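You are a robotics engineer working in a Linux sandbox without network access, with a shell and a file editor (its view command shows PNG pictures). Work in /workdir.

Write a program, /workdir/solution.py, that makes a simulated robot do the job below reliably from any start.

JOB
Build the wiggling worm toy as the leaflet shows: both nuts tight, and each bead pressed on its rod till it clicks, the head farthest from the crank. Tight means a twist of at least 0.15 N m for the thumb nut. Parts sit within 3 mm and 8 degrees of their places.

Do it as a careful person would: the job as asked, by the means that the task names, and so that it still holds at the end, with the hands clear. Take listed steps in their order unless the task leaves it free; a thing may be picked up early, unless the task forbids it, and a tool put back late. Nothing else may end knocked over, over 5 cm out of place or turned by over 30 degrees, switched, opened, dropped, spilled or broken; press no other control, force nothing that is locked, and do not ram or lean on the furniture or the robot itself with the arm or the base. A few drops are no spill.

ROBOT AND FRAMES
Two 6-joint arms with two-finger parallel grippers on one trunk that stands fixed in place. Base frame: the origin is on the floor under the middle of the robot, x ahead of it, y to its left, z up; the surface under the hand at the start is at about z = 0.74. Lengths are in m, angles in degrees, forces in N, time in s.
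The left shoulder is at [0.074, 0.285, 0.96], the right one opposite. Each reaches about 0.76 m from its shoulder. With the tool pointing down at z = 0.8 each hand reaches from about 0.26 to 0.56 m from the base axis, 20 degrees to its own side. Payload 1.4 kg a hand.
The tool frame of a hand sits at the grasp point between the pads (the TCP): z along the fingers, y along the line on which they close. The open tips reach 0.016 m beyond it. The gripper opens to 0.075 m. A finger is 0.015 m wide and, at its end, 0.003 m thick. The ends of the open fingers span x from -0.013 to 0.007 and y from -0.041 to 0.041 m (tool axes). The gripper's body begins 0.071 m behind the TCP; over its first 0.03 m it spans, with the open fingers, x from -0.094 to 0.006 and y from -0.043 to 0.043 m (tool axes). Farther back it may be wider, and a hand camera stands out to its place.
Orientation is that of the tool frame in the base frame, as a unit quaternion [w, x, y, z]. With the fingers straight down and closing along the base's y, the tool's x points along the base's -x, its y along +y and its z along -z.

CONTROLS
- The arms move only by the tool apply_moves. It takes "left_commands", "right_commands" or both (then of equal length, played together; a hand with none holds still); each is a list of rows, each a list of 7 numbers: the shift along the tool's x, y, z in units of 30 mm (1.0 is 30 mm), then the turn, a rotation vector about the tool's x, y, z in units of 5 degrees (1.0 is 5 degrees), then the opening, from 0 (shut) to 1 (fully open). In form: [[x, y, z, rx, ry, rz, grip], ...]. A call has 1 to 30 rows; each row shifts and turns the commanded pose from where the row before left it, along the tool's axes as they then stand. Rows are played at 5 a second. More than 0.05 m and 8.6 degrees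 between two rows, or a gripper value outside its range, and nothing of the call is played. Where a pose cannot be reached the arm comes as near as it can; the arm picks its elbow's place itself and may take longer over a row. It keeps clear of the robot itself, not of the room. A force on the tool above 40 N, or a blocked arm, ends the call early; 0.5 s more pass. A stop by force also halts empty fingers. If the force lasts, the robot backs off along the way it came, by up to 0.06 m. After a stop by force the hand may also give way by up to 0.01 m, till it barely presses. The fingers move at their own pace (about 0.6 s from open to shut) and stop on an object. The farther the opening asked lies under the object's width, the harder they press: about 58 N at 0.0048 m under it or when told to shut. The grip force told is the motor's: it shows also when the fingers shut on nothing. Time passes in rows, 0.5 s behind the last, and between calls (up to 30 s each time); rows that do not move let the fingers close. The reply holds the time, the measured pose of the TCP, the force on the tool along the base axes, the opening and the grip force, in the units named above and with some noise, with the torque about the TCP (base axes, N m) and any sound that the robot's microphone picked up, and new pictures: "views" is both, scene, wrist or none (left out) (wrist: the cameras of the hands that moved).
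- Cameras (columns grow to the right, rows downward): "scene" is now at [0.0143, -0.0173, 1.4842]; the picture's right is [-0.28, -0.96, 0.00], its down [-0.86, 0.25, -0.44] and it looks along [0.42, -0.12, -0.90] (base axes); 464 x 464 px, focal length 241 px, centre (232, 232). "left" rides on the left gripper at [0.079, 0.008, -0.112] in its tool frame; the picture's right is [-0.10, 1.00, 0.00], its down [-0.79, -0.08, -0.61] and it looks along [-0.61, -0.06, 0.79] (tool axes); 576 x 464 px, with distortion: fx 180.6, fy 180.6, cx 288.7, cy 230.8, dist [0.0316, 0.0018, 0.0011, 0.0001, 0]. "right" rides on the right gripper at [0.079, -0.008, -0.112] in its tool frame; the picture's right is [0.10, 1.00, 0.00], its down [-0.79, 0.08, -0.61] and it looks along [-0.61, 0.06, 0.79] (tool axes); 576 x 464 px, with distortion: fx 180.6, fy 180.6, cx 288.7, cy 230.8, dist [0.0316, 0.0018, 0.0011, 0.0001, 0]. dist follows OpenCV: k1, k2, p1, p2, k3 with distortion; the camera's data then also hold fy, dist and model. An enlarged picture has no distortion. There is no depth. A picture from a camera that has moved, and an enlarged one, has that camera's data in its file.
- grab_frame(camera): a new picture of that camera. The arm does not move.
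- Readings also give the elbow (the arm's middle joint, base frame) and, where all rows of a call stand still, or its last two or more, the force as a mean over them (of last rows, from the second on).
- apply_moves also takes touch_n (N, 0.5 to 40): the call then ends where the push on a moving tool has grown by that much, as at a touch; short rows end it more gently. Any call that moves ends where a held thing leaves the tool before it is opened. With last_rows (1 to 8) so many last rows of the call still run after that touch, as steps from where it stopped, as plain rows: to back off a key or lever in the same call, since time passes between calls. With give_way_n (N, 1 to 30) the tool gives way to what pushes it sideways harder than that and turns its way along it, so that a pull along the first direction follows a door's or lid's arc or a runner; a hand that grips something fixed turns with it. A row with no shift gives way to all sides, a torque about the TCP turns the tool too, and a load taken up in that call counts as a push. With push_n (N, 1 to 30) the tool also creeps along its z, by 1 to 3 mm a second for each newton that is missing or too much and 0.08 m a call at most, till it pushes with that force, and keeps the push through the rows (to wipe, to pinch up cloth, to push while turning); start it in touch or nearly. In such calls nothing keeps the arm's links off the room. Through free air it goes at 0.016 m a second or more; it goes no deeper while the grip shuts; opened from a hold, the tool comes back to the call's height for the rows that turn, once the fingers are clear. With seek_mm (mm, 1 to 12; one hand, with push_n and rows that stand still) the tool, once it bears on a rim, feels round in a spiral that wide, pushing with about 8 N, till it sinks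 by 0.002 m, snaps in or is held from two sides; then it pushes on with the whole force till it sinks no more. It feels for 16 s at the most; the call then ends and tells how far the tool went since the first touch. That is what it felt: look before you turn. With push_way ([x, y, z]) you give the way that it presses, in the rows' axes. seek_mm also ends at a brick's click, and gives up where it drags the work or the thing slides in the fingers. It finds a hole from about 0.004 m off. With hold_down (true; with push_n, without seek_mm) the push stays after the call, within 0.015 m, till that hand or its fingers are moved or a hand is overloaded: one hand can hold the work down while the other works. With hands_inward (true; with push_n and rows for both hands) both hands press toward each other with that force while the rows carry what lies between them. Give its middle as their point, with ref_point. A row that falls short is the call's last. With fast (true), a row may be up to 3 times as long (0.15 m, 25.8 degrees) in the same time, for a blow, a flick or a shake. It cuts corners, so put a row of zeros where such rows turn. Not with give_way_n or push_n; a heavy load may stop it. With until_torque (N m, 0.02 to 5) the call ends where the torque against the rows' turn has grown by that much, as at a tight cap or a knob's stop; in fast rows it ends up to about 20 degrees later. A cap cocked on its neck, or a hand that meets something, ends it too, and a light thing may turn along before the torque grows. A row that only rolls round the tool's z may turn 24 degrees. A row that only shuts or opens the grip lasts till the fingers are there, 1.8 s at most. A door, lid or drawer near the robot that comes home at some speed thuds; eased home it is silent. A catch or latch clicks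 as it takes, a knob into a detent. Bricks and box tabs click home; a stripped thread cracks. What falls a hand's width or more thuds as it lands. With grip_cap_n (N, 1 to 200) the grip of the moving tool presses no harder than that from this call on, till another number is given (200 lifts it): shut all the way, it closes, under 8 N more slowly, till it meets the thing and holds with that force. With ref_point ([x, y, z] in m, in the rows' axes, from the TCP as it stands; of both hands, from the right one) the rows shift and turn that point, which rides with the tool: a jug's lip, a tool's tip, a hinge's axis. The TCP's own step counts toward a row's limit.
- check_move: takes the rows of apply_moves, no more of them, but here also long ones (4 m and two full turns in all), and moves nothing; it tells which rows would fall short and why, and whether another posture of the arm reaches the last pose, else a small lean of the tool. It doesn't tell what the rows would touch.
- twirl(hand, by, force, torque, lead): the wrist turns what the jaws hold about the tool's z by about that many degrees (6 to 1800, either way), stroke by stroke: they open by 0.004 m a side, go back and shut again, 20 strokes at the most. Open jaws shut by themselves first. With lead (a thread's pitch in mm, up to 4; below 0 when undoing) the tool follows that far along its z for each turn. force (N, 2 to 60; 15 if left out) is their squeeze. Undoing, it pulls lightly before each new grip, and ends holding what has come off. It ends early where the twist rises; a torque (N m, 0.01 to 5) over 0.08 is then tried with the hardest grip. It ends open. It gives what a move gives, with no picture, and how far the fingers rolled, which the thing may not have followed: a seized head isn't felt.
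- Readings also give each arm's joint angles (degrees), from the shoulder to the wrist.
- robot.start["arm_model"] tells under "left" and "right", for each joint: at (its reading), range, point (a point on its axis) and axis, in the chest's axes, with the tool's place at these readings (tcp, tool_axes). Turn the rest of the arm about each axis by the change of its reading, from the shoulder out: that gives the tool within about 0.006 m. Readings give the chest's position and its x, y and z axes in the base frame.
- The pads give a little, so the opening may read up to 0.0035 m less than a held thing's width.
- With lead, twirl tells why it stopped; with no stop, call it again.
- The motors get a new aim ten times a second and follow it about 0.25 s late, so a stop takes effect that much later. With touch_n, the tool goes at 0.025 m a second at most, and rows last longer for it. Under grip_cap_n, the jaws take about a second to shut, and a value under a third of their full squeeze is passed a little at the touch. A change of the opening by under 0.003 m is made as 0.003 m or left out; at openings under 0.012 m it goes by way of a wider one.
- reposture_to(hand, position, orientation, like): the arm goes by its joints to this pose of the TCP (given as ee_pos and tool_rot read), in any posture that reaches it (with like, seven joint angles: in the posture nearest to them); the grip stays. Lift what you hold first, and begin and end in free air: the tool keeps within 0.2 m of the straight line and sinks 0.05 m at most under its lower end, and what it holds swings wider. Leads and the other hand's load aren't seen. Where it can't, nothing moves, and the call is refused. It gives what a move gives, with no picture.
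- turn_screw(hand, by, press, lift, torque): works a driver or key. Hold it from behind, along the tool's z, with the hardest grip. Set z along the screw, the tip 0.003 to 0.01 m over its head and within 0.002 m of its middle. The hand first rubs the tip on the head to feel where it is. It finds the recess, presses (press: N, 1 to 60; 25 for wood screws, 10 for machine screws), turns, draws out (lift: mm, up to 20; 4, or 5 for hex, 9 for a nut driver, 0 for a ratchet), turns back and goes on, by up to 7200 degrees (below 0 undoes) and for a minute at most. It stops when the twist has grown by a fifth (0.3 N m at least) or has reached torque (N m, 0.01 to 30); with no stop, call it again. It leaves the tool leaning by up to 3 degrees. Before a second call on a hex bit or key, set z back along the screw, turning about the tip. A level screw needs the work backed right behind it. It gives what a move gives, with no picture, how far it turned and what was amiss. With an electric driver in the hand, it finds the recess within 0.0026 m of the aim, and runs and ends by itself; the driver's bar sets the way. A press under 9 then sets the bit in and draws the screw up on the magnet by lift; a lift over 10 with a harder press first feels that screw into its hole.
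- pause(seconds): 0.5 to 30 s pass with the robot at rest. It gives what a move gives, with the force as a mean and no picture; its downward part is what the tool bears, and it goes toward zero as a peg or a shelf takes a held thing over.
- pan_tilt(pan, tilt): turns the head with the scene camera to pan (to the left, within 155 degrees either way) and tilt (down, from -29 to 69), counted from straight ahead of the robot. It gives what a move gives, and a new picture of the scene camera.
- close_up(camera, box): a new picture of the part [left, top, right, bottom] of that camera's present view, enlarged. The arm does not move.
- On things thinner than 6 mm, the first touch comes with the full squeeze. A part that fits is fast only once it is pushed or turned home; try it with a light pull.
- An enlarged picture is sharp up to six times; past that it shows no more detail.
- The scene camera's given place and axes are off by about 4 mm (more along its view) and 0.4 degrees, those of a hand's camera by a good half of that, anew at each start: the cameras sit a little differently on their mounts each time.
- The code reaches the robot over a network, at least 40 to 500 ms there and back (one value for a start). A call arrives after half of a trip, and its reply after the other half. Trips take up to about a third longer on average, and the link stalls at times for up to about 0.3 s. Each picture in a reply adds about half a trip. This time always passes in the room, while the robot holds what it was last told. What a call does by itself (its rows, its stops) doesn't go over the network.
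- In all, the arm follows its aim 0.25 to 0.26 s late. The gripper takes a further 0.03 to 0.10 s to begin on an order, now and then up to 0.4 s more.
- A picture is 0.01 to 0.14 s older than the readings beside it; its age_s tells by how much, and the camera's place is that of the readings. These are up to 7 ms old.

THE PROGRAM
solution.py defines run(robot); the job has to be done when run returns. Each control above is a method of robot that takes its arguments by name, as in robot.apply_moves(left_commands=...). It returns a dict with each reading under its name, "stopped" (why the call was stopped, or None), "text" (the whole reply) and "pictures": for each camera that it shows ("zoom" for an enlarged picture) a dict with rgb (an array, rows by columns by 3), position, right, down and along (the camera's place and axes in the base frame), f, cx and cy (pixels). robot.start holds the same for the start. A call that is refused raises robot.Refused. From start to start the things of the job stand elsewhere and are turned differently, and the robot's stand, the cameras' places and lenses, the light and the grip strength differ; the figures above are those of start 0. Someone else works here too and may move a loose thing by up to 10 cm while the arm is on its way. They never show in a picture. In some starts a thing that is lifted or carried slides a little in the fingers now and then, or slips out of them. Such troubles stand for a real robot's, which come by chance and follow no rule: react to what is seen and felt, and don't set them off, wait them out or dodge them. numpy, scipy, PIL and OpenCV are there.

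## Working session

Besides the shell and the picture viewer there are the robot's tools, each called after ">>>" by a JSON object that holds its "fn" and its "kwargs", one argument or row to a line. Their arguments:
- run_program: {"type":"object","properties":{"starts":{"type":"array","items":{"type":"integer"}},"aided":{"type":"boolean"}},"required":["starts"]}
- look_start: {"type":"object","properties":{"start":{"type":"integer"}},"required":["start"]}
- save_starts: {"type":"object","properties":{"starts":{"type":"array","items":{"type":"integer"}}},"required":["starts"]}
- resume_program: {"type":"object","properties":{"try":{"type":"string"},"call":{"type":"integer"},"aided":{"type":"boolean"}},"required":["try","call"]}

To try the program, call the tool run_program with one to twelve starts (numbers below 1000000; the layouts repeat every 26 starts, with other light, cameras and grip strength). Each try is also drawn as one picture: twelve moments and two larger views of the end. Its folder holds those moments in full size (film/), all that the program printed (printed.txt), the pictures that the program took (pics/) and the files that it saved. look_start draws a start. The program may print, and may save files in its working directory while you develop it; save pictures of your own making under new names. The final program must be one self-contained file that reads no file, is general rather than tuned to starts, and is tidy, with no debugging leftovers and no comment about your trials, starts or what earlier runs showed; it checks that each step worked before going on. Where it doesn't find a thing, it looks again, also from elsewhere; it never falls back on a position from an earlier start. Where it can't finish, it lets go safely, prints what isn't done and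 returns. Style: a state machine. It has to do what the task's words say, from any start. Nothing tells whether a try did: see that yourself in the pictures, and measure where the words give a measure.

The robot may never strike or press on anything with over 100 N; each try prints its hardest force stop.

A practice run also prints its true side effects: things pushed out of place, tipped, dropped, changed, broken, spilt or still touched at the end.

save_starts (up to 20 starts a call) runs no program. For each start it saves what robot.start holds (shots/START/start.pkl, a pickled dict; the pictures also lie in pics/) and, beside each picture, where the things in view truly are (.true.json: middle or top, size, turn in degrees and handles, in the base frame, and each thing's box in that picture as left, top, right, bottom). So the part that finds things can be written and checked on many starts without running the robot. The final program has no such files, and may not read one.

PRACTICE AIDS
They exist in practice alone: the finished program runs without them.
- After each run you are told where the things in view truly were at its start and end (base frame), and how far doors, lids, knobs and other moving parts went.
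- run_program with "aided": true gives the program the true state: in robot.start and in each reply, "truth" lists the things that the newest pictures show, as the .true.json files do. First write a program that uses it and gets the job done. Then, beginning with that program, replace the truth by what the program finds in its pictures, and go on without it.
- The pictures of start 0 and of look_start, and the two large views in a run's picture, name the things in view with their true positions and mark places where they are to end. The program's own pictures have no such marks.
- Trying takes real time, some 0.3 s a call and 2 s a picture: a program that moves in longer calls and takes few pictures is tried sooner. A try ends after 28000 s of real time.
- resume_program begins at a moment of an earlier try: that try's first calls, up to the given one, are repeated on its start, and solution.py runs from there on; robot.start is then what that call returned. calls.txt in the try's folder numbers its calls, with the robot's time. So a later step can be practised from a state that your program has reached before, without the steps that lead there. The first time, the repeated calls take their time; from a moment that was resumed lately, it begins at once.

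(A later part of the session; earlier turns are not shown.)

```bash
cd /workdir && wc -l src/*.py exp/y*.py tools/* && ls runs && df -h . | tail -1
```

```text
   300 src/arm.py
    64 src/dev.py
   222 src/find.py
   118 src/fit.py
   137 src/kin.py
   156 src/kit.py
    78 src/plan.py
   187 src/view.py
    77 exp/y0.py
     8 exp/y1.py
     9 tools/build.py
    26 tools/d.py
    25 tools/kin0.py
     3 tools/lg
  1229 tools/lib.py
    14 tools/mont.py
    20 tools/show.py
     1 tools/sites.pkl
    26 tools/t1.py
    34 tools/t10.py
    18 tools/t11.py
    19 tools/t12.py
    29 tools/t13.py
    22 tools/t14.py
    36 tools/t2.py
    28 tools/t3.py
    11 tools/t4.py
    24 tools/t5.py
    28 tools/t6.py
    12 tools/t7.py
    21 tools/t8.py
    27 tools/t9.py
    11 tools/truths.py
  3020 total
003_start0
004_start2
005_start15
005_start2
006_start12
006_start15
006_start2
007_start0
007_start1
007_start11
007_start13
007_start17
007_start18
007_start20
007_start4
007_start6
007_start7
007_start8
007_start9
008_start0
008_start3
009_start15
010_start14
011_start12
012_start15
013_start15
/dev/vda        252G  2.5G   79G   3% /
```

```bash
cd /workdir && cat src/kin.py src/dev.py src/view.py
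```

```text
import collections
import itertools

import cv2
import numpy as np
from scipy.spatial.transform import Rotation

# ---------------------------------------------------------------- geometry
EX, EY, EZ = np.eye(3)
DOWN = np.diag([-1.0, 1.0, -1.0])


def vec(*a):
    return np.array(a, float)


def norm(v):
    return float(np.linalg.norm(v))


def unit(v):
    return np.asarray(v, float) / max(norm(v), 1e-12)


def rot(v):
    """Rotation matrix of a rotation vector in radians."""
    return cv2.Rodrigues(np.asarray(v, float).reshape(3, 1))[0]


def turn(axis, degrees):
    return rot(unit(axis) * np.radians(degrees))


def rotvec(R):
    return Rotation.from_matrix(R).as_rotvec()


def angle(a, b):
    return float(np.degrees(np.arccos(np.clip(unit(a) @ unit(b), -1, 1))))


def swing(a, b):
    """The shortest rotation that takes direction a to direction b."""
    n = np.cross(unit(a), unit(b))
    return turn(n, angle(a, b)) if norm(n) > 1e-9 else np.eye(3)


def wrap(degrees, period=360.0):
    return (degrees + period / 2) % period - period / 2


class Pose:
    """A rigid transform."""

    def __init__(self, R=None, p=(0, 0, 0)):
        self.R = np.eye(3) if R is None else np.array(R, float)
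        self.p = np.array(p, float)

    def __matmul__(self, other):
        if isinstance(other, Pose):
            return Pose(self.R @ other.R, self.R @ other.p + self.p)
        return np.asarray(other, float) @ self.R.T + self.p

    def inv(self):
        return Pose(self.R.T, -self.R.T @ self.p)

    def shifted(self, d):
        return Pose(self.R, self.p + d)

    def turned(self, R, about=None):
        about = self.p if about is None else about
        return Pose(R @ self.R, about + R @ (self.p - about))

    def towards(self, other, s):
        return Pose(rot(s * rotvec(other.R @ self.R.T)) @ self.R, self.p + s * (other.p - self.p))

    def gap(self, other):
        """Distance (m) and angle (degrees) to another pose."""
        return norm(other.p - self.p), np.degrees(norm(rotvec(other.R @ self.R.T)))


def tool_axes(yaw, pitch=0.0, lean=0.0):
    """Fingers down, pitched about the closing line, leant across it, then turned about the vertical."""
    return turn(EZ, yaw) @ turn(EX, lean) @ turn(EY, -pitch) @ DOWN


# ---------------------------------------------------------------- kinematics
class Chain:
    """One arm's joints; angles are in degrees, without the robot's idle third reading."""
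    UPPER, FORE, DROP, OUT = 0.264, vec(0.245, 0, 0.060), 0.074, 0.020
    TOOL = vec(0.044, 0, 0.1663)
    LOW = vec(-148, -20, 24, -88, 2, -118)
    HIGH = vec(173, 118, 175, 88, 178, 118)
    ZERO = vec(0, 0, 90, 90, 90, 0)

    def __init__(self, side):
        self.sign = -1.0 if side == "left" else 1.0
        self.base = vec(0.06, -0.3 * self.sign, 0.96)
        self.axes = [self.sign * EZ, EY, EY, EY, -self.sign * EX, -self.sign * EZ]
        self.links = [self.OUT * EX, self.UPPER * EZ, self.FORE, -self.DROP * EZ, 0 * EZ, DOWN @ self.TOOL]

    def joints(self, q):
        """Points and axes of the joints, and the tool's pose."""
        R, p, points, axes = np.eye(3), self.base, [], []
        for axis, link, a in zip(self.axes, self.links, np.radians(q - self.ZERO)):
            points.append(p)
            axes.append(R @ axis)
            R = R @ rot(axis * a)
            p = p + R @ link
        return np.array(points), np.array(axes), Pose(R @ DOWN, p)

    def pose(self, q):
        return self.joints(q)[2]

    def jacobian(self, q):
        points, axes, tool = self.joints(q)
        return np.vstack([np.cross(axes, tool.p - points).T, axes.T])

    def solve(self, T):
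        """Joint angles for a pose, and by how much (m) the arm is short of full stretch."""
        w = T.p - T.R @ self.TOOL - self.base
        a1 = np.arctan2(w[1], w[0])
        R = rot(-a1 * EZ) @ T.R @ DOWN
        up = R[:, 2]
        pitch = np.arctan2(up[0], up[2])
        a5 = -np.arcsin(np.clip(up[1], -1, 1))
        rest = rot(-a5 * EX) @ rot(-pitch * EY) @ R
        a6 = np.arctan2(rest[1, 0], rest[0, 0])
        r = np.hypot(w[0], w[1]) - self.OUT + self.DROP * np.sin(pitch)
        z = w[2] + self.DROP * np.cos(pitch)
        d, fore = np.hypot(r, z), norm(self.FORE)
        bend = np.arccos(np.clip((d * d - self.UPPER ** 2 - fore ** 2) / (2 * self.UPPER * fore), -1, 1))
        a2 = np.arctan2(r, z) - np.arctan2(fore * np.sin(bend), self.UPPER + fore * np.cos(bend))
        a3 = bend - np.arctan2(self.FORE[0], self.FORE[2])
        s = self.sign
        q = np.degrees([s * a1, a2, a3, pitch - a2 - a3, -s * a5, -s * a6]) + self.ZERO
        return q, self.UPPER + fore - d


import os, pickle, sys, time
np.set_printoptions(precision=2, suppress=True, linewidth=200, legacy="1.25")
_LOG = {"f": None, "n": 0, "calls": 0, "t": 0.0, "truth": None}


def log(*a):
    a = [round(float(x), 3) if isinstance(x, (float, np.floating)) else x for x in a]
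    print(f"[{_LOG['calls']} {_LOG['t']:.0f}]", *a, file=_LOG["f"] or sys.stdout, flush=True)


class Spy:
    def __init__(self, robot):
        self._r = robot
        _LOG["f"] = open("log.txt", "w")
        _LOG["truth"] = robot.start.get("truth")
        os.makedirs("dbg", exist_ok=True)

    def __getattr__(self, name):
        f = getattr(self._r, name)
        if name in ("start", "Refused"):
            return f

        def call(**kw):
            r = f(**kw)
            _LOG["calls"] += 1
            _LOG["t"] = r.get("t", _LOG["t"])
            if r.get("truth"):
                _LOG["truth"] = r["truth"]
            known = ("t:", "stops so far", "left_", "right_", "chest", "head pan", "left joints", "right joints")
            extra = [l for l in r["text"].splitlines() if not l.startswith(known)]
            if extra and name not in ("close_up", "pan_tilt", "grab_frame"):
                log("   TEXT", " | ".join(extra)[:400])
            return r
        return call


def dbg(tag, views, fit=None, pts=None, **extra):
    """Saves views (with poses) for offline work."""
    views = views if isinstance(views, (list, tuple)) else [views]
    if _LOG["f"] is None:
        return
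    out = []
    for v in views:
        marks = None
        if fit is not None and getattr(fit, "count", 0):
            k = 0
            for w, rows, found in fit.marks:
                if w is v:
                    marks = (found, fit.good[k:k + len(rows)])
                k += len(rows)
        out.append(dict(jpg=cv2.imencode(".jpg", v.rgb[..., ::-1], [cv2.IMWRITE_JPEG_QUALITY, 96, cv2.IMWRITE_JPEG_SAMPLING_FACTOR, cv2.IMWRITE_JPEG_SAMPLING_FACTOR_444])[1], f=v.f, c=v.c, R=v.pose.R, p=v.pose.p,
                        blocked=np.packbits(v.blocked > 0.5), marks=marks, pts=pts))
    extra = {k: (v.R, v.p) if isinstance(v, Pose) else v for k, v in extra.items()}
    pickle.dump((out, extra), open(f"dbg/{_LOG['calls']:04d}_{tag}.pkl", "wb"))


def truth_near(p):
    T = _LOG["truth"]
    if not T:
        return None
    t = min(T, key=lambda t: norm(np.array(t["centre"]) - p))
    return t["name"], (np.array(t["centre"]) - p) * 1e3, {k: v for k, v in t.items() if k in ("yaw", "tilt", "turn")}


# ---------------------------------------------------------------- pictures
MAT_Z, TABLE_Z, GRID = 0.749, 0.740, 0.05


class View:
    """An enlarged (pinhole) picture and its camera's pose: x right, y down, z along the view."""

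    def __init__(self, picture):
        self.rgb = np.asarray(picture["rgb"])
        self.h, self.w = self.rgb.shape[:2]
        self.f = float(picture["f"])
        self.c = vec(picture["cx"], picture["cy"]) - 0.5
        u, _, vt = np.linalg.svd(np.array([picture[k] for k in ("right", "down", "along")]).T)
        self.told = Pose(u @ vt, picture["position"])
        self.pose = self.told
        self.img = cv2.GaussianBlur(self.rgb.astype(np.float32), (0, 0), 0.7)
        self.hue, self.sat, self.val = cv2.split(cv2.cvtColor(self.img / 255, cv2.COLOR_RGB2HSV))
        self.blocked = np.zeros((self.h, self.w), np.float32)

    def project(self, X):
        c = (np.asarray(X, float) - self.pose.p) @ self.pose.R
        return self.f * c[..., :2] / np.maximum(c[..., 2:], 1e-4) + self.c

    def rays(self, uv):
        xy = (np.asarray(uv, float) - self.c) / self.f
        d = np.concatenate([xy, np.ones_like(xy[..., :1])], -1) @ self.pose.R.T
        return d / np.linalg.norm(d, axis=-1, keepdims=True)

    def on_level(self, uv, z):
        d = self.rays(uv)
        return self.pose.p + d * (z - self.pose.p[2]) / np.minimum(d[..., 2:], -1e-3)

    def scale(self, X):
        """Pixels per metre at a point."""
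        return self.f / np.maximum((np.asarray(X) - self.pose.p) @ self.pose.R[:, 2], 1e-3)

    def inside(self, uv, margin=2.0):
        uv = np.asarray(uv)
        return np.all((uv >= margin) & (uv <= vec(self.w, self.h) - 1 - margin), -1)

    def sample(self, uv, image=None):
        image = self.img if image is None else image
        uv = np.clip(uv, 0, vec(self.w, self.h) - 1.001)
        i = uv.astype(int)
        x, y, fx, fy = i[..., 0], i[..., 1], (uv - i)[..., 0], (uv - i)[..., 1]
        if image.ndim == 3:
            fx, fy = fx[..., None], fy[..., None]
        return ((image[y, x] * (1 - fx) + image[y, x + 1] * fx) * (1 - fy)
                + (image[y + 1, x] * (1 - fx) + image[y + 1, x + 1] * fx) * fy)

    def plan(self, centre, half, step, image=None):
        """The picture laid out on a level plane: rows run along -x, columns along -y."""
        a, b = (np.arange(h, -h, -step) for h in half)
        X = np.stack(np.broadcast_arrays(a[:, None], b[None, :], 0.0), -1) + centre
        uv = self.project(X)
        return self.sample(uv, image), self.inside(uv), X

    def block(self, points):
        """Marks what a convex piece of the robot with these corners hides."""
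        hull = cv2.convexHull(np.clip(self.project(points), -2e4, 2e4).round().astype(np.int32))
        cv2.fillConvexPoly(self.blocked, hull, 1.0)
        cv2.polylines(self.blocked, [hull], True, 1.0, 7)

    def mat_mask(self):
        return (self.hue > 118) & (self.hue < 185) & (self.sat > 0.16) & (self.sat < 0.62) & (self.val > 0.1)


class Camera:
    def __init__(self, robot, name):
        picture = robot.start["pictures"][name]
        self.robot, self.name, self.first = robot, name, View(picture)

    def view(self, way, focal):
        """An enlarged picture with about this focal length, round a direction in the camera's axes."""
        size = vec(self.first.w, self.first.h)
        half = size / 2 * np.clip(self.first.f / focal, 1 / 6, 0.98)
        middle = self.first.c + self.first.f * way[:2] / max(way[2], 0.2 * norm(way))
        middle = np.clip(middle, half + 1, size - half - 1)
        box = [round(float(x), 2) for x in (*(middle - half), *(middle + half))]
        return View(self.robot.close_up(camera=self.name, box=box)["pictures"]["zoom"])


def shrink(mask, n):
    return cv2.erode(mask.astype(np.uint8), cv2.getStructuringElement(cv2.MORPH_ELLIPSE, (2 * n + 1,) * 2)) > 0


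def grow(mask, n):
    return ~shrink(~mask, n)


def grid_points(view):
    """Points on the mat's printed lines: places, normals (pixels) and how much ink they hold."""
    ok = shrink(grow(shrink(view.mat_mask(), 1), 3), 7)
    grey = np.log(view.img[..., 0] + view.img[..., 1] + view.img[..., 2] + 10)
    g = cv2.GaussianBlur(grey, (0, 0), 1.1)
    gx, gy = (cv2.Sobel(g, -1, *k, scale=0.125) for k in ((1, 0), (0, 1)))
    xx, yy, xy = (cv2.Sobel(g, -1, *k, scale=0.25) for k in ((2, 0), (0, 2), (1, 1)))
    curve = np.hypot((xx - yy) / 2, xy) - (xx + yy) / 2
    a, b = (cv2.GaussianBlur(t, (0, 0), 2.5) for t in (2 * gx * gy, gx * gx - gy * gy))
    power = cv2.GaussianBlur(gx * gx + gy * gy, (0, 0), 2.5)
    theta = np.arctan2(a, b) / 2
    nx, ny = np.cos(theta), np.sin(theta)
    t = (gx * nx + gy * ny) / np.maximum(curve, 1e-6)
    ok &= (np.abs(t) < 0.6) & (curve > 0.012) & (np.hypot(a, b) > 0.6 * power)
    ok[:4], ok[-4:], ok[:, :4], ok[:, -4:] = False, False, False, False
    v, u = np.nonzero(ok)
    n = np.stack([nx[v, u], ny[v, u]], 1).astype(float)
    uv = np.stack([u, v], 1) + t[v, u, None] * n
    ink = view.sample(uv, g) - np.maximum(view.sample(uv + 3.5 * n, g), view.sample(uv - 3.5 * n, g))
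    keep = np.nonzero(ink > max(0.045, 0.45 * np.percentile(ink, 90)))[0] if len(ink) else []
    keep = keep[::1 + len(keep) // 2500]
    return uv[keep], n[keep], ink[keep]


def tukey(r, limit):
    return np.clip(1 - (r / limit) ** 2, 0, None) ** 2


def fit_grid(views, mat, guess, spread=0.02, twist=8.0):
    """Pose of a camera from the mat's grid in its views, near a guess that is good to spread (m) and
    twist (degrees). Gives the pose and its information matrix (shift, turn), or None."""
    rays, planes, focal = [], [], []
    for view in views:
        uv, n, _ = grid_points(view)
        d = np.c_[(uv - view.c) / view.f, np.ones(len(uv))]
        rays.append(d)
        planes.append(np.c_[n, -np.sum(n * d[:, :2], 1)])
        focal.append(np.full(len(uv), view.f))
    rays, planes, focal = np.vstack(rays), np.vstack(planes), np.concatenate(focal)
    start = mat.inv() @ guess
    R, p = start.R, start.p.copy()
    low = (rays @ R[2]) / np.linalg.norm(rays, axis=1) < -0.35
    rays, planes, focal = rays[low], planes[low], focal[low]
    if len(rays) < 80:
        return None
    planes = planes / np.linalg.norm(planes, axis=1, keepdims=True)
    index = np.arange(len(rays))
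    for limit in (0.25, 0.18, 0.12, 0.08, 0.06, 0.05):
        n = planes @ R.T
        along = np.argmin(np.abs(n[:, :2]), 1)
        r, J = n[index, along], np.cross(n, np.eye(3)[along])
        if twist < 1.5:
            break
        w = tukey(r, limit) / 0.1 ** 2
        hold = np.radians(twist) ** -2
        R = rot(-np.linalg.solve(J.T @ (J * w[:, None]) + hold * np.eye(3),
                                 J.T @ (w * r) + hold * rotvec(R @ start.R.T))) @ R
    keep = np.abs(r) < 0.08
    rays, across, focal = rays[keep], 1 - along[keep], focal[keep]
    if min(np.sum(across == 0), np.sum(across == 1)) < 25:
        return None
    index = np.arange(len(rays))
    d = rays @ R.T
    slope = -d[index, across] / d[:, 2]
    bins, found = 50, []
    offsets = wrap(-(np.arange(bins) + 0.5) * GRID / bins, GRID)
    kernel = np.fft.rfft(np.exp(-0.5 * (wrap(np.arange(bins), bins) / 1.2) ** 2))
    for dz in np.arange(-spread * 1.5, spread * 1.5 + 1e-9, min(p[2] / 150, spread / 2)):
        shift, score = vec(0, 0, dz), 0.0
        for k in (0, 1):
            phase = (p[k] + (p[2] + dz) * slope[across == k]) % GRID
            votes = np.fft.irfft(np.fft.rfft(np.histogram(phase, bins, (0, GRID))[0]) * kernel, bins)
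            votes *= np.exp(-0.1 * (offsets / spread) ** 2)
            shift[k], score = offsets[np.argmax(votes)], score + votes.max()
        found.append((score * np.exp(-0.03 * (dz / spread) ** 2), shift))
    p = p + max(found, key=lambda f: f[0])[1]
    hold = np.diag([spread ** -2] * 3 + [np.radians(twist) ** -2] * 3)
    line = np.eye(3)[1 - across]
    for limit in (10, 7, 5, 3.5, 2.5, 1.5, 1.2, 1.0):
        d = rays @ R.T
        to = np.tile(-p, (len(d), 1))
        to[index, across] += GRID * np.round((p[across] - p[2] * d[index, across] / d[:, 2]) / GRID)
        n = np.cross(to, line)
        gain = focal / np.linalg.norm((n @ R)[:, :2], axis=1)
        r = gain * np.sum(n * d, 1)
        J = gain[:, None] * np.c_[-np.cross(line, d), np.cross(d, n)]
        w = tukey(r, limit)
        info = J.T @ (J * w[:, None])
        step = -np.linalg.solve(info + hold, J.T @ (w * r) + hold @ np.r_[p - start.p, rotvec(R @ start.R.T)])
        p, R = p + step[:3], rot(step[3:]) @ R
    good = np.abs(r) < 0.8
    fit_grid.last = (len(r), good.mean(), np.std(r[good]), np.sum(good & (across == 0)), np.sum(good & (across == 1)))  # DEV
    if good.mean() < 0.5 or min(np.sum(good & (across == 0)), np.sum(good & (across == 1))) < 25:
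        return None
    return mat @ Pose(R, p), info
```

```bash
cd /workdir && cat src/fit.py src/kit.py
```

```text
# ---------------------------------------------------------------- fitting shapes to pictures
# An outline is an array of rows: a point on a visible edge, then the edge's direction there.
def edge(a, b, step=0.003):
    n = int(np.clip(round(norm(np.subtract(b, a)) / step), 3, 40)) if step < 1 else int(step)
    s = (np.arange(n) + 0.8) / (n + 0.6)
    return np.c_[np.outer(1 - s, a) + np.outer(s, b), np.tile(unit(np.subtract(b, a)), (n, 1))]


def ring(centre, axis, radius, n=24):
    u = unit(np.cross(axis, EX if abs(unit(axis)[0]) < 0.9 else EY))
    v = np.cross(unit(axis), u)
    a = np.arange(n)[:, None] * 2 * np.pi / n
    return np.c_[centre + radius * (np.cos(a) * u + np.sin(a) * v), np.cos(a) * v - np.sin(a) * u]


def ball_outline(centre, radius, eye, n=72):
    k = (radius / norm(centre - eye)) ** 2
    return ring(centre + k * (eye - centre), eye - centre, radius * np.sqrt(1 - k), n)


def flanks(a, b, radius, eye, n=20):
    """The two sides of a cylinder from a to b."""
    side = radius * unit(np.cross(b - a, a - eye))
    return np.vstack([edge(a + side, b + side, n), edge(b - side, a - side, n)])


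def box_edges(lo, hi, counts=(8, 8, 4)):
    rows = []
    for k in range(3):
        for i in (lo, hi):
            for j in (lo, hi):
                a = np.roll([lo[k], i[(k + 1) % 3], j[(k + 2) % 3]], k)
                rows.append(edge(a, a + (hi[k] - lo[k]) * np.eye(3)[k], counts[k]))
    return np.vstack(rows)


def behind(points, eye, boxes, pad=-0.0003):
    """Which points the boxes (low corner, high corner) hide from the eye."""
    d = eye - points
    d = np.where(np.abs(d) < 1e-9, 1e-9, d)
    hidden = np.zeros(len(points), bool)
    for lo, hi in boxes:
        a, b = (np.subtract(lo, pad) - points) / d, (np.add(hi, pad) - points) / d
        hidden |= np.maximum(np.minimum(a, b).max(1), 0) < np.minimum(np.maximum(a, b).min(1), 1)
    return hidden


def placed(pose, outline):
    return np.c_[pose @ outline[:, :3], outline[:, 3:] @ pose.R.T]


def find_edges(view, outline, reach, colour=None):
    """For each row of an outline the nearest clear edge within reach (m): place, normal and whether
    there is one. With a colour's mask, only edges count that have that colour on at least one side."""
    X = outline[:, :3]
    uv = view.project(X)
    t = view.project(X + 1e-4 * outline[:, 3:]) - uv
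    n = np.c_[t[:, 1], -t[:, 0]] / np.maximum(np.linalg.norm(t, axis=1, keepdims=True), 1e-9)
    span = np.clip(reach * view.scale(X), 2.0, 70.0)
    s = np.arange(-np.ceil(span.max()) - 3, np.ceil(span.max()) + 3.1, 0.5)
    at = uv[:, None] + s[:, None] * n[:, None]
    tone = np.sqrt(view.sample(at) + 4)
    rise = np.linalg.norm(tone[:, 7:-5] - tone[:, 5:-7], axis=2)
    mid = s[6:-6]
    peak = (rise >= np.roll(rise, 1, 1)) & (rise >= np.roll(rise, -1, 1)) & view.inside(at[:, 6:-6], 3)
    peak &= np.abs(mid) < span[:, None] - 0.4
    if colour is not None:
        own = view.sample(at, colour) > 0.5
        peak &= own[:, 11:-1] | own[:, 1:-11]
    score = np.minimum(rise, 0.8 + 0.2 * rise) * peak * (1 - 0.5 * (mid / span[:, None]) ** 2)
    i, k = np.arange(len(X)), np.clip(np.argmax(score, 1), 1, len(mid) - 2)
    a, b, c = rise[i, k - 1], rise[i, k], rise[i, k + 1]
    offset = mid[k] + 0.25 * np.clip((a - c) / np.minimum(a - 2 * b + c, -1e-6), -1, 1)
    return uv + offset[:, None] * n, n, (score[i, k] > 0) & (b > 0.22)


class Fit:
    """Fits the numbers x of a shape to edges in views. shape(x, view) gives its outline and which rows
    face the camera, sight(x, view, points) which of them nothing hides. x stays within about sigma of
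    its first value. The search narrows over reaches (m)."""

    def __init__(self, views, shape, x, sigma, reaches, colour=None, sight=None):
        first, sigma = np.array(x, float), np.asarray(sigma, float)
        self.x = first.copy()
        masks = [colour(v).astype(np.float32) if colour else None for v in views]
        for reach in reaches:
            J, r, limit, self.marks, expected = [], [], [], [], 0
            for view, mask in zip(views, masks):
                outline, seen = shape(self.x, view)
                seen = seen & view.inside(view.project(outline[:, :3]), 4)
                if sight:
                    seen &= sight(self.x, view, outline[:, :3])
                if not seen.any():
                    continue
                expected += seen.sum()
                found, n, ok = find_edges(view, outline[seen], reach, mask)
                rows, found, n = np.nonzero(seen)[0][ok], found[ok], n[ok]
                uv = view.project(outline[rows, :3])
                moved = [view.project(shape(self.x + d, view)[0][rows, :3]) for d in 1e-6 * np.eye(len(first))]
                J.append(np.stack([np.sum((m - uv) * n, 1) for m in moved], 1) / 1e-6)
                r.append(np.sum((uv - found) * n, 1))
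                limit.append(np.clip(reach * view.scale(outline[rows, :3]), 1.6, 70.0))
                self.marks.append((view, rows, found))
            self.share, self.count, self.error = 0.0, 0, sigma
            if not sum(map(len, r)):
                return
            J, r, limit, step = np.vstack(J), np.concatenate(r), np.concatenate(limit), np.zeros(len(first))
            for k in (1.5, 1.0, 0.8, 0.6, 0.5, 0.5):
                w = tukey(r + J @ step, k * limit) / (0.5 * limit) ** 2
                info = J.T @ (J * w[:, None]) + np.diag(sigma ** -2)
                step = -np.linalg.solve(info, J.T @ (w * r) + (self.x - first) / sigma ** 2)
            self.x = self.x + step
            self.good = np.abs(r + J @ step) < 0.5 * limit
            self.count = int(self.good.sum())
            self.share = self.count / expected
            self.error = np.sqrt(np.diag(np.linalg.inv(info)))


# ---------------------------------------------------------------- the kit
# The toy's axes: origin on the mat under the camshaft's middle, x from the card's slots to the back,
# y away from the crank, z up.
def mm(*a):
    return np.array(a, float) / 1000


def mirrored(lo, hi):
    return [(lo, hi), (vec(lo[0], -hi[1], lo[2]), vec(hi[0], -lo[1], hi[2]))]


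BASE = (mm(-45, -162, 0), mm(40, 162, 14))
POSTS = mirrored(mm(-24, 134, 14), mm(24, 158, 73.8))
SLOTS = mirrored(mm(-39, 110, 14), mm(-25, 133, 35.7))
CAMS = [mm(6 * np.sin(i * np.pi / 3), 105 - 30 * i, 44 + 6 * np.cos(i * np.pi / 3)) for i in range(8)]
CAM_R = 0.016
CRANK = (mm(-9, -192, 32), mm(9, -158, 72))
RACK = (mm(-107, 203, 0), mm(77, 283, 22))
RACK_HOLES = [mm(x, y, 0) for x in (-90, -40, 10, 60) for y in (219, 267)]
HOLDER = (mm(91, -70, 0), mm(109, 70, 14))
MAT = (mm(-195.4, -332.4, -30), mm(290, 307.6, 0))
TABLE = (mm(-225, -620, -60), mm(450, 600, -9))
LEAFLET = (Pose(turn(EY, 30), mm(129, -12.4, 0)), mm(0, -211, -30), mm(50, 211, 310))
TRUNK = [(mm(-150, -440, 813), mm(167, 440, 852))] + mirrored(mm(0, 245, 850), mm(115, 355, 1000))  # base frame
STUDS = mirrored(mm(-3, 143, 74), mm(3, 149, 107))
STUD_Y, STUD_TOP = (0.146, -0.146), 0.107
ROD_Y = [c[1] for c in CAMS]
BAR_HALF = mm(16, 160, 9)
BAR_TOP = 0.092
CARD_START, CARD_HOME = mm(100, 0, 3), mm(-32, 0, 14)
CARD_HEIGHT, TOOTH = 0.043, 0.0252
NUT_R, NUT_HALF = 0.013, 0.0065
ROD_R, ROD_HALF = 0.004, 0.0425
BEAD_R, BEAD_FLAT = 0.014, 0.0125
BEADS = ("grey", "blue", "head")
FRAME_BOXES = [BASE] + POSTS + SLOTS
TOY_BOXES = FRAME_BOXES + [CRANK] + [(c - mm(14, 7, 14), c + mm(14, 7, 14)) for c in CAMS]


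def hue_test(low, high, sat, val=0.1):
    return lambda v: ((v.hue - low) % 360 < high - low) & (v.sat > sat) & (v.val > val)


COLOURS = {
    "cam": hue_test(12, 32, 0.68, 0.35),
    "nut": hue_test(-20, 11, 0.38),
    "bar": hue_test(5, 36, 0.3, 0.08),
    "rod": hue_test(18, 52, 0.2, 0.2),
    "card": hue_test(90, 138, 0.38),
    "blue": hue_test(190, 235, 0.42),
    "head": hue_test(36, 64, 0.6, 0.2),
    "grey": lambda v: (v.sat < 0.34) & (v.val > 0.12) & ~v.mat_mask(),
}


class Prism:
    """Outline of an anticlockwise polygon drawn out along z, with round holes (x, y, radius)."""

    def __init__(self, corners, half, step, holes=(), frame=Pose()):
        self.frame, self.half = frame, half
        self.corners = np.c_[np.array(corners), np.zeros(len(corners))]
        self.normals = np.cross(np.roll(self.corners, -1, 0) - self.corners, EZ)
        rows, tags = [], []
        for i, (a, b) in enumerate(zip(self.corners, np.roll(self.corners, -1, 0))):
            for face in (-1, 0, 1):
                up = half * EZ
                rows.append(edge(a + face * up, b + face * up, step) if face else edge(a - up, a + up, step))
                tags += [(i, face)] * len(rows[-1])
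        for x, y, r in holes:
            for face in (-1, 1):
                rows.append(ring(vec(x, y, face * half), EZ, r, 16))
                tags += [(-1, face)] * 16
        self.rows = placed(frame, np.vstack(rows))
        self.side, self.face = np.array(tags).T

    def __call__(self, eye):
        eye = self.frame.inv() @ eye
        shown = np.sum((eye - self.corners) * self.normals, 1) > 0
        rim = (self.face * eye[2] > self.half) | (shown[self.side] & (self.side >= 0))
        return self.rows, np.where(self.face == 0, shown[self.side] != shown[self.side - 1], rim)


def rod_outline(eye):
    ends = [ring(s * (ROD_HALF - 0.0004) * EZ, EZ, ROD_R - 0.0004, 16) for s in (-1, 1)]
    rows = np.vstack([flanks(-0.041 * EZ, 0.041 * EZ, ROD_R, eye, 30)] + ends)
    outer = (rows[:, :2] @ eye[:2]) * (eye[2] - rows[:, 2]) * rows[:, 2] < 0
    return rows, outer | (np.arange(len(rows)) < 60)


def bead_outline(eye):
    rows = ball_outline(np.zeros(3), BEAD_R, eye)
    return rows, np.ones(len(rows), bool)


def frame_outline(eye):
    rows = [box_edges(*box, (10, 50 if box is BASE else 6, 5)) for box in FRAME_BOXES]
    rows += [flanks(vec(0, y, 0.076), vec(0, y, STUD_TOP), 0.003, eye, 8) for y in STUD_Y]
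    return np.vstack(rows), np.ones(sum(map(len, rows)), bool)


OUTLINES = {
    "card": Prism([(-0.126, 0.004), (-0.122, 0), (0.122, 0), (0.126, 0.004)]
                  + [(0.126 - k * TOOTH / 2, 0.028 if k % 2 else CARD_HEIGHT) for k in range(21)],
                  0.0015, 0.005, frame=Pose(np.c_[EY, EZ, EX])),
    "bar": Prism([BAR_HALF[:2] * s for s in ((1, 1), (-1, 1), (-1, -1), (1, -1))], BAR_HALF[2], 0.004,
                 [(0, y, 0.0045) for y in ROD_Y] + [(0, y, 0.0036) for y in STUD_Y]),
    "nut": Prism(ring(np.zeros(3), EZ, NUT_R, 12)[:, :2], NUT_HALF, 0.003, [(0, 0, 0.0032)]),
    "rod": rod_outline, "grey": bead_outline, "blue": bead_outline, "head": bead_outline, "frame": frame_outline,
}

SCREENS = {"bar": (-BAR_HALF, BAR_HALF), "card": (mm(-1.5, -126, 0), mm(1.5, 126, 40))}
# Each part as a rounded box: middle, half sizes, radius.
BULK = {
    "card": (mm(0, 0, 21.5), mm(0, 124.5, 20), 0.0015), "bar": (mm(0, 0, 0), BAR_HALF - 0.003, 0.003),
    "nut": (mm(0, 0, 0), mm(6, 6, 0), 0.0065), "rod": (mm(0, 0, 0), mm(0, 0, 38.5), ROD_R),
    **{kind: (mm(0, 0, 0), mm(0, 0, 0), BEAD_R) for kind in BEADS},
}


class Part:
    """A part, where it was last seen, and the place on the toy that it has been fitted to."""

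    def __init__(self, kind, pose, place=None):
        self.kind, self.pose, self.place = kind, pose, place

    def balls(self):
        """Balls (x, y, z, radius) that stand for the part, in its own axes."""
        middle, half, radius = BULK[self.kind]
        steps = [np.linspace(-h, h, 2 + int(h / 0.006)) if h else [0.0] for h in half]
        points = np.stack(np.meshgrid(*steps), -1).reshape(-1, 3) + middle
        return np.c_[points, np.full(len(points), radius)]


def moved_balls(pose, balls):
    return np.c_[pose @ balls[:, :3], balls[:, 3]]


class Room:
    """What a hand must keep clear of: boxes (pose, low corner, high corner) and parts."""

    def __init__(self, boxes=(), parts=()):
        boxes = [(Pose(), *box) for box in TRUNK] + list(boxes)
        solids = [(pose.R, pose @ ((lo + hi) / 2), (hi - lo) / 2, 0.0) for pose, lo, hi in boxes]
        solids += [(part.pose.R, part.pose @ BULK[part.kind][0], *BULK[part.kind][1:]) for part in parts]
        self.R, self.middle, self.half, self.radius = (np.array(a) for a in zip(*solids))

    def gaps(self, points, which=slice(None)):
        d = np.abs((points[None] - self.middle[which, None]) @ self.R[which]) - self.half[which, None]
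        return np.linalg.norm(np.maximum(d, 0), axis=2) + np.minimum(d.max(2), 0) - self.radius[which, None]

    def clearance(self, balls):
        middle = (balls[:, :3].min(0) + balls[:, :3].max(0)) / 2
        near = self.gaps(middle[None])[:, 0] < np.max(np.linalg.norm(balls[:, :3] - middle, axis=1) + balls[:, 3]) + 0.02
        return float(np.min(self.gaps(balls[:, :3], near) - balls[:, 3], initial=0.02))
```

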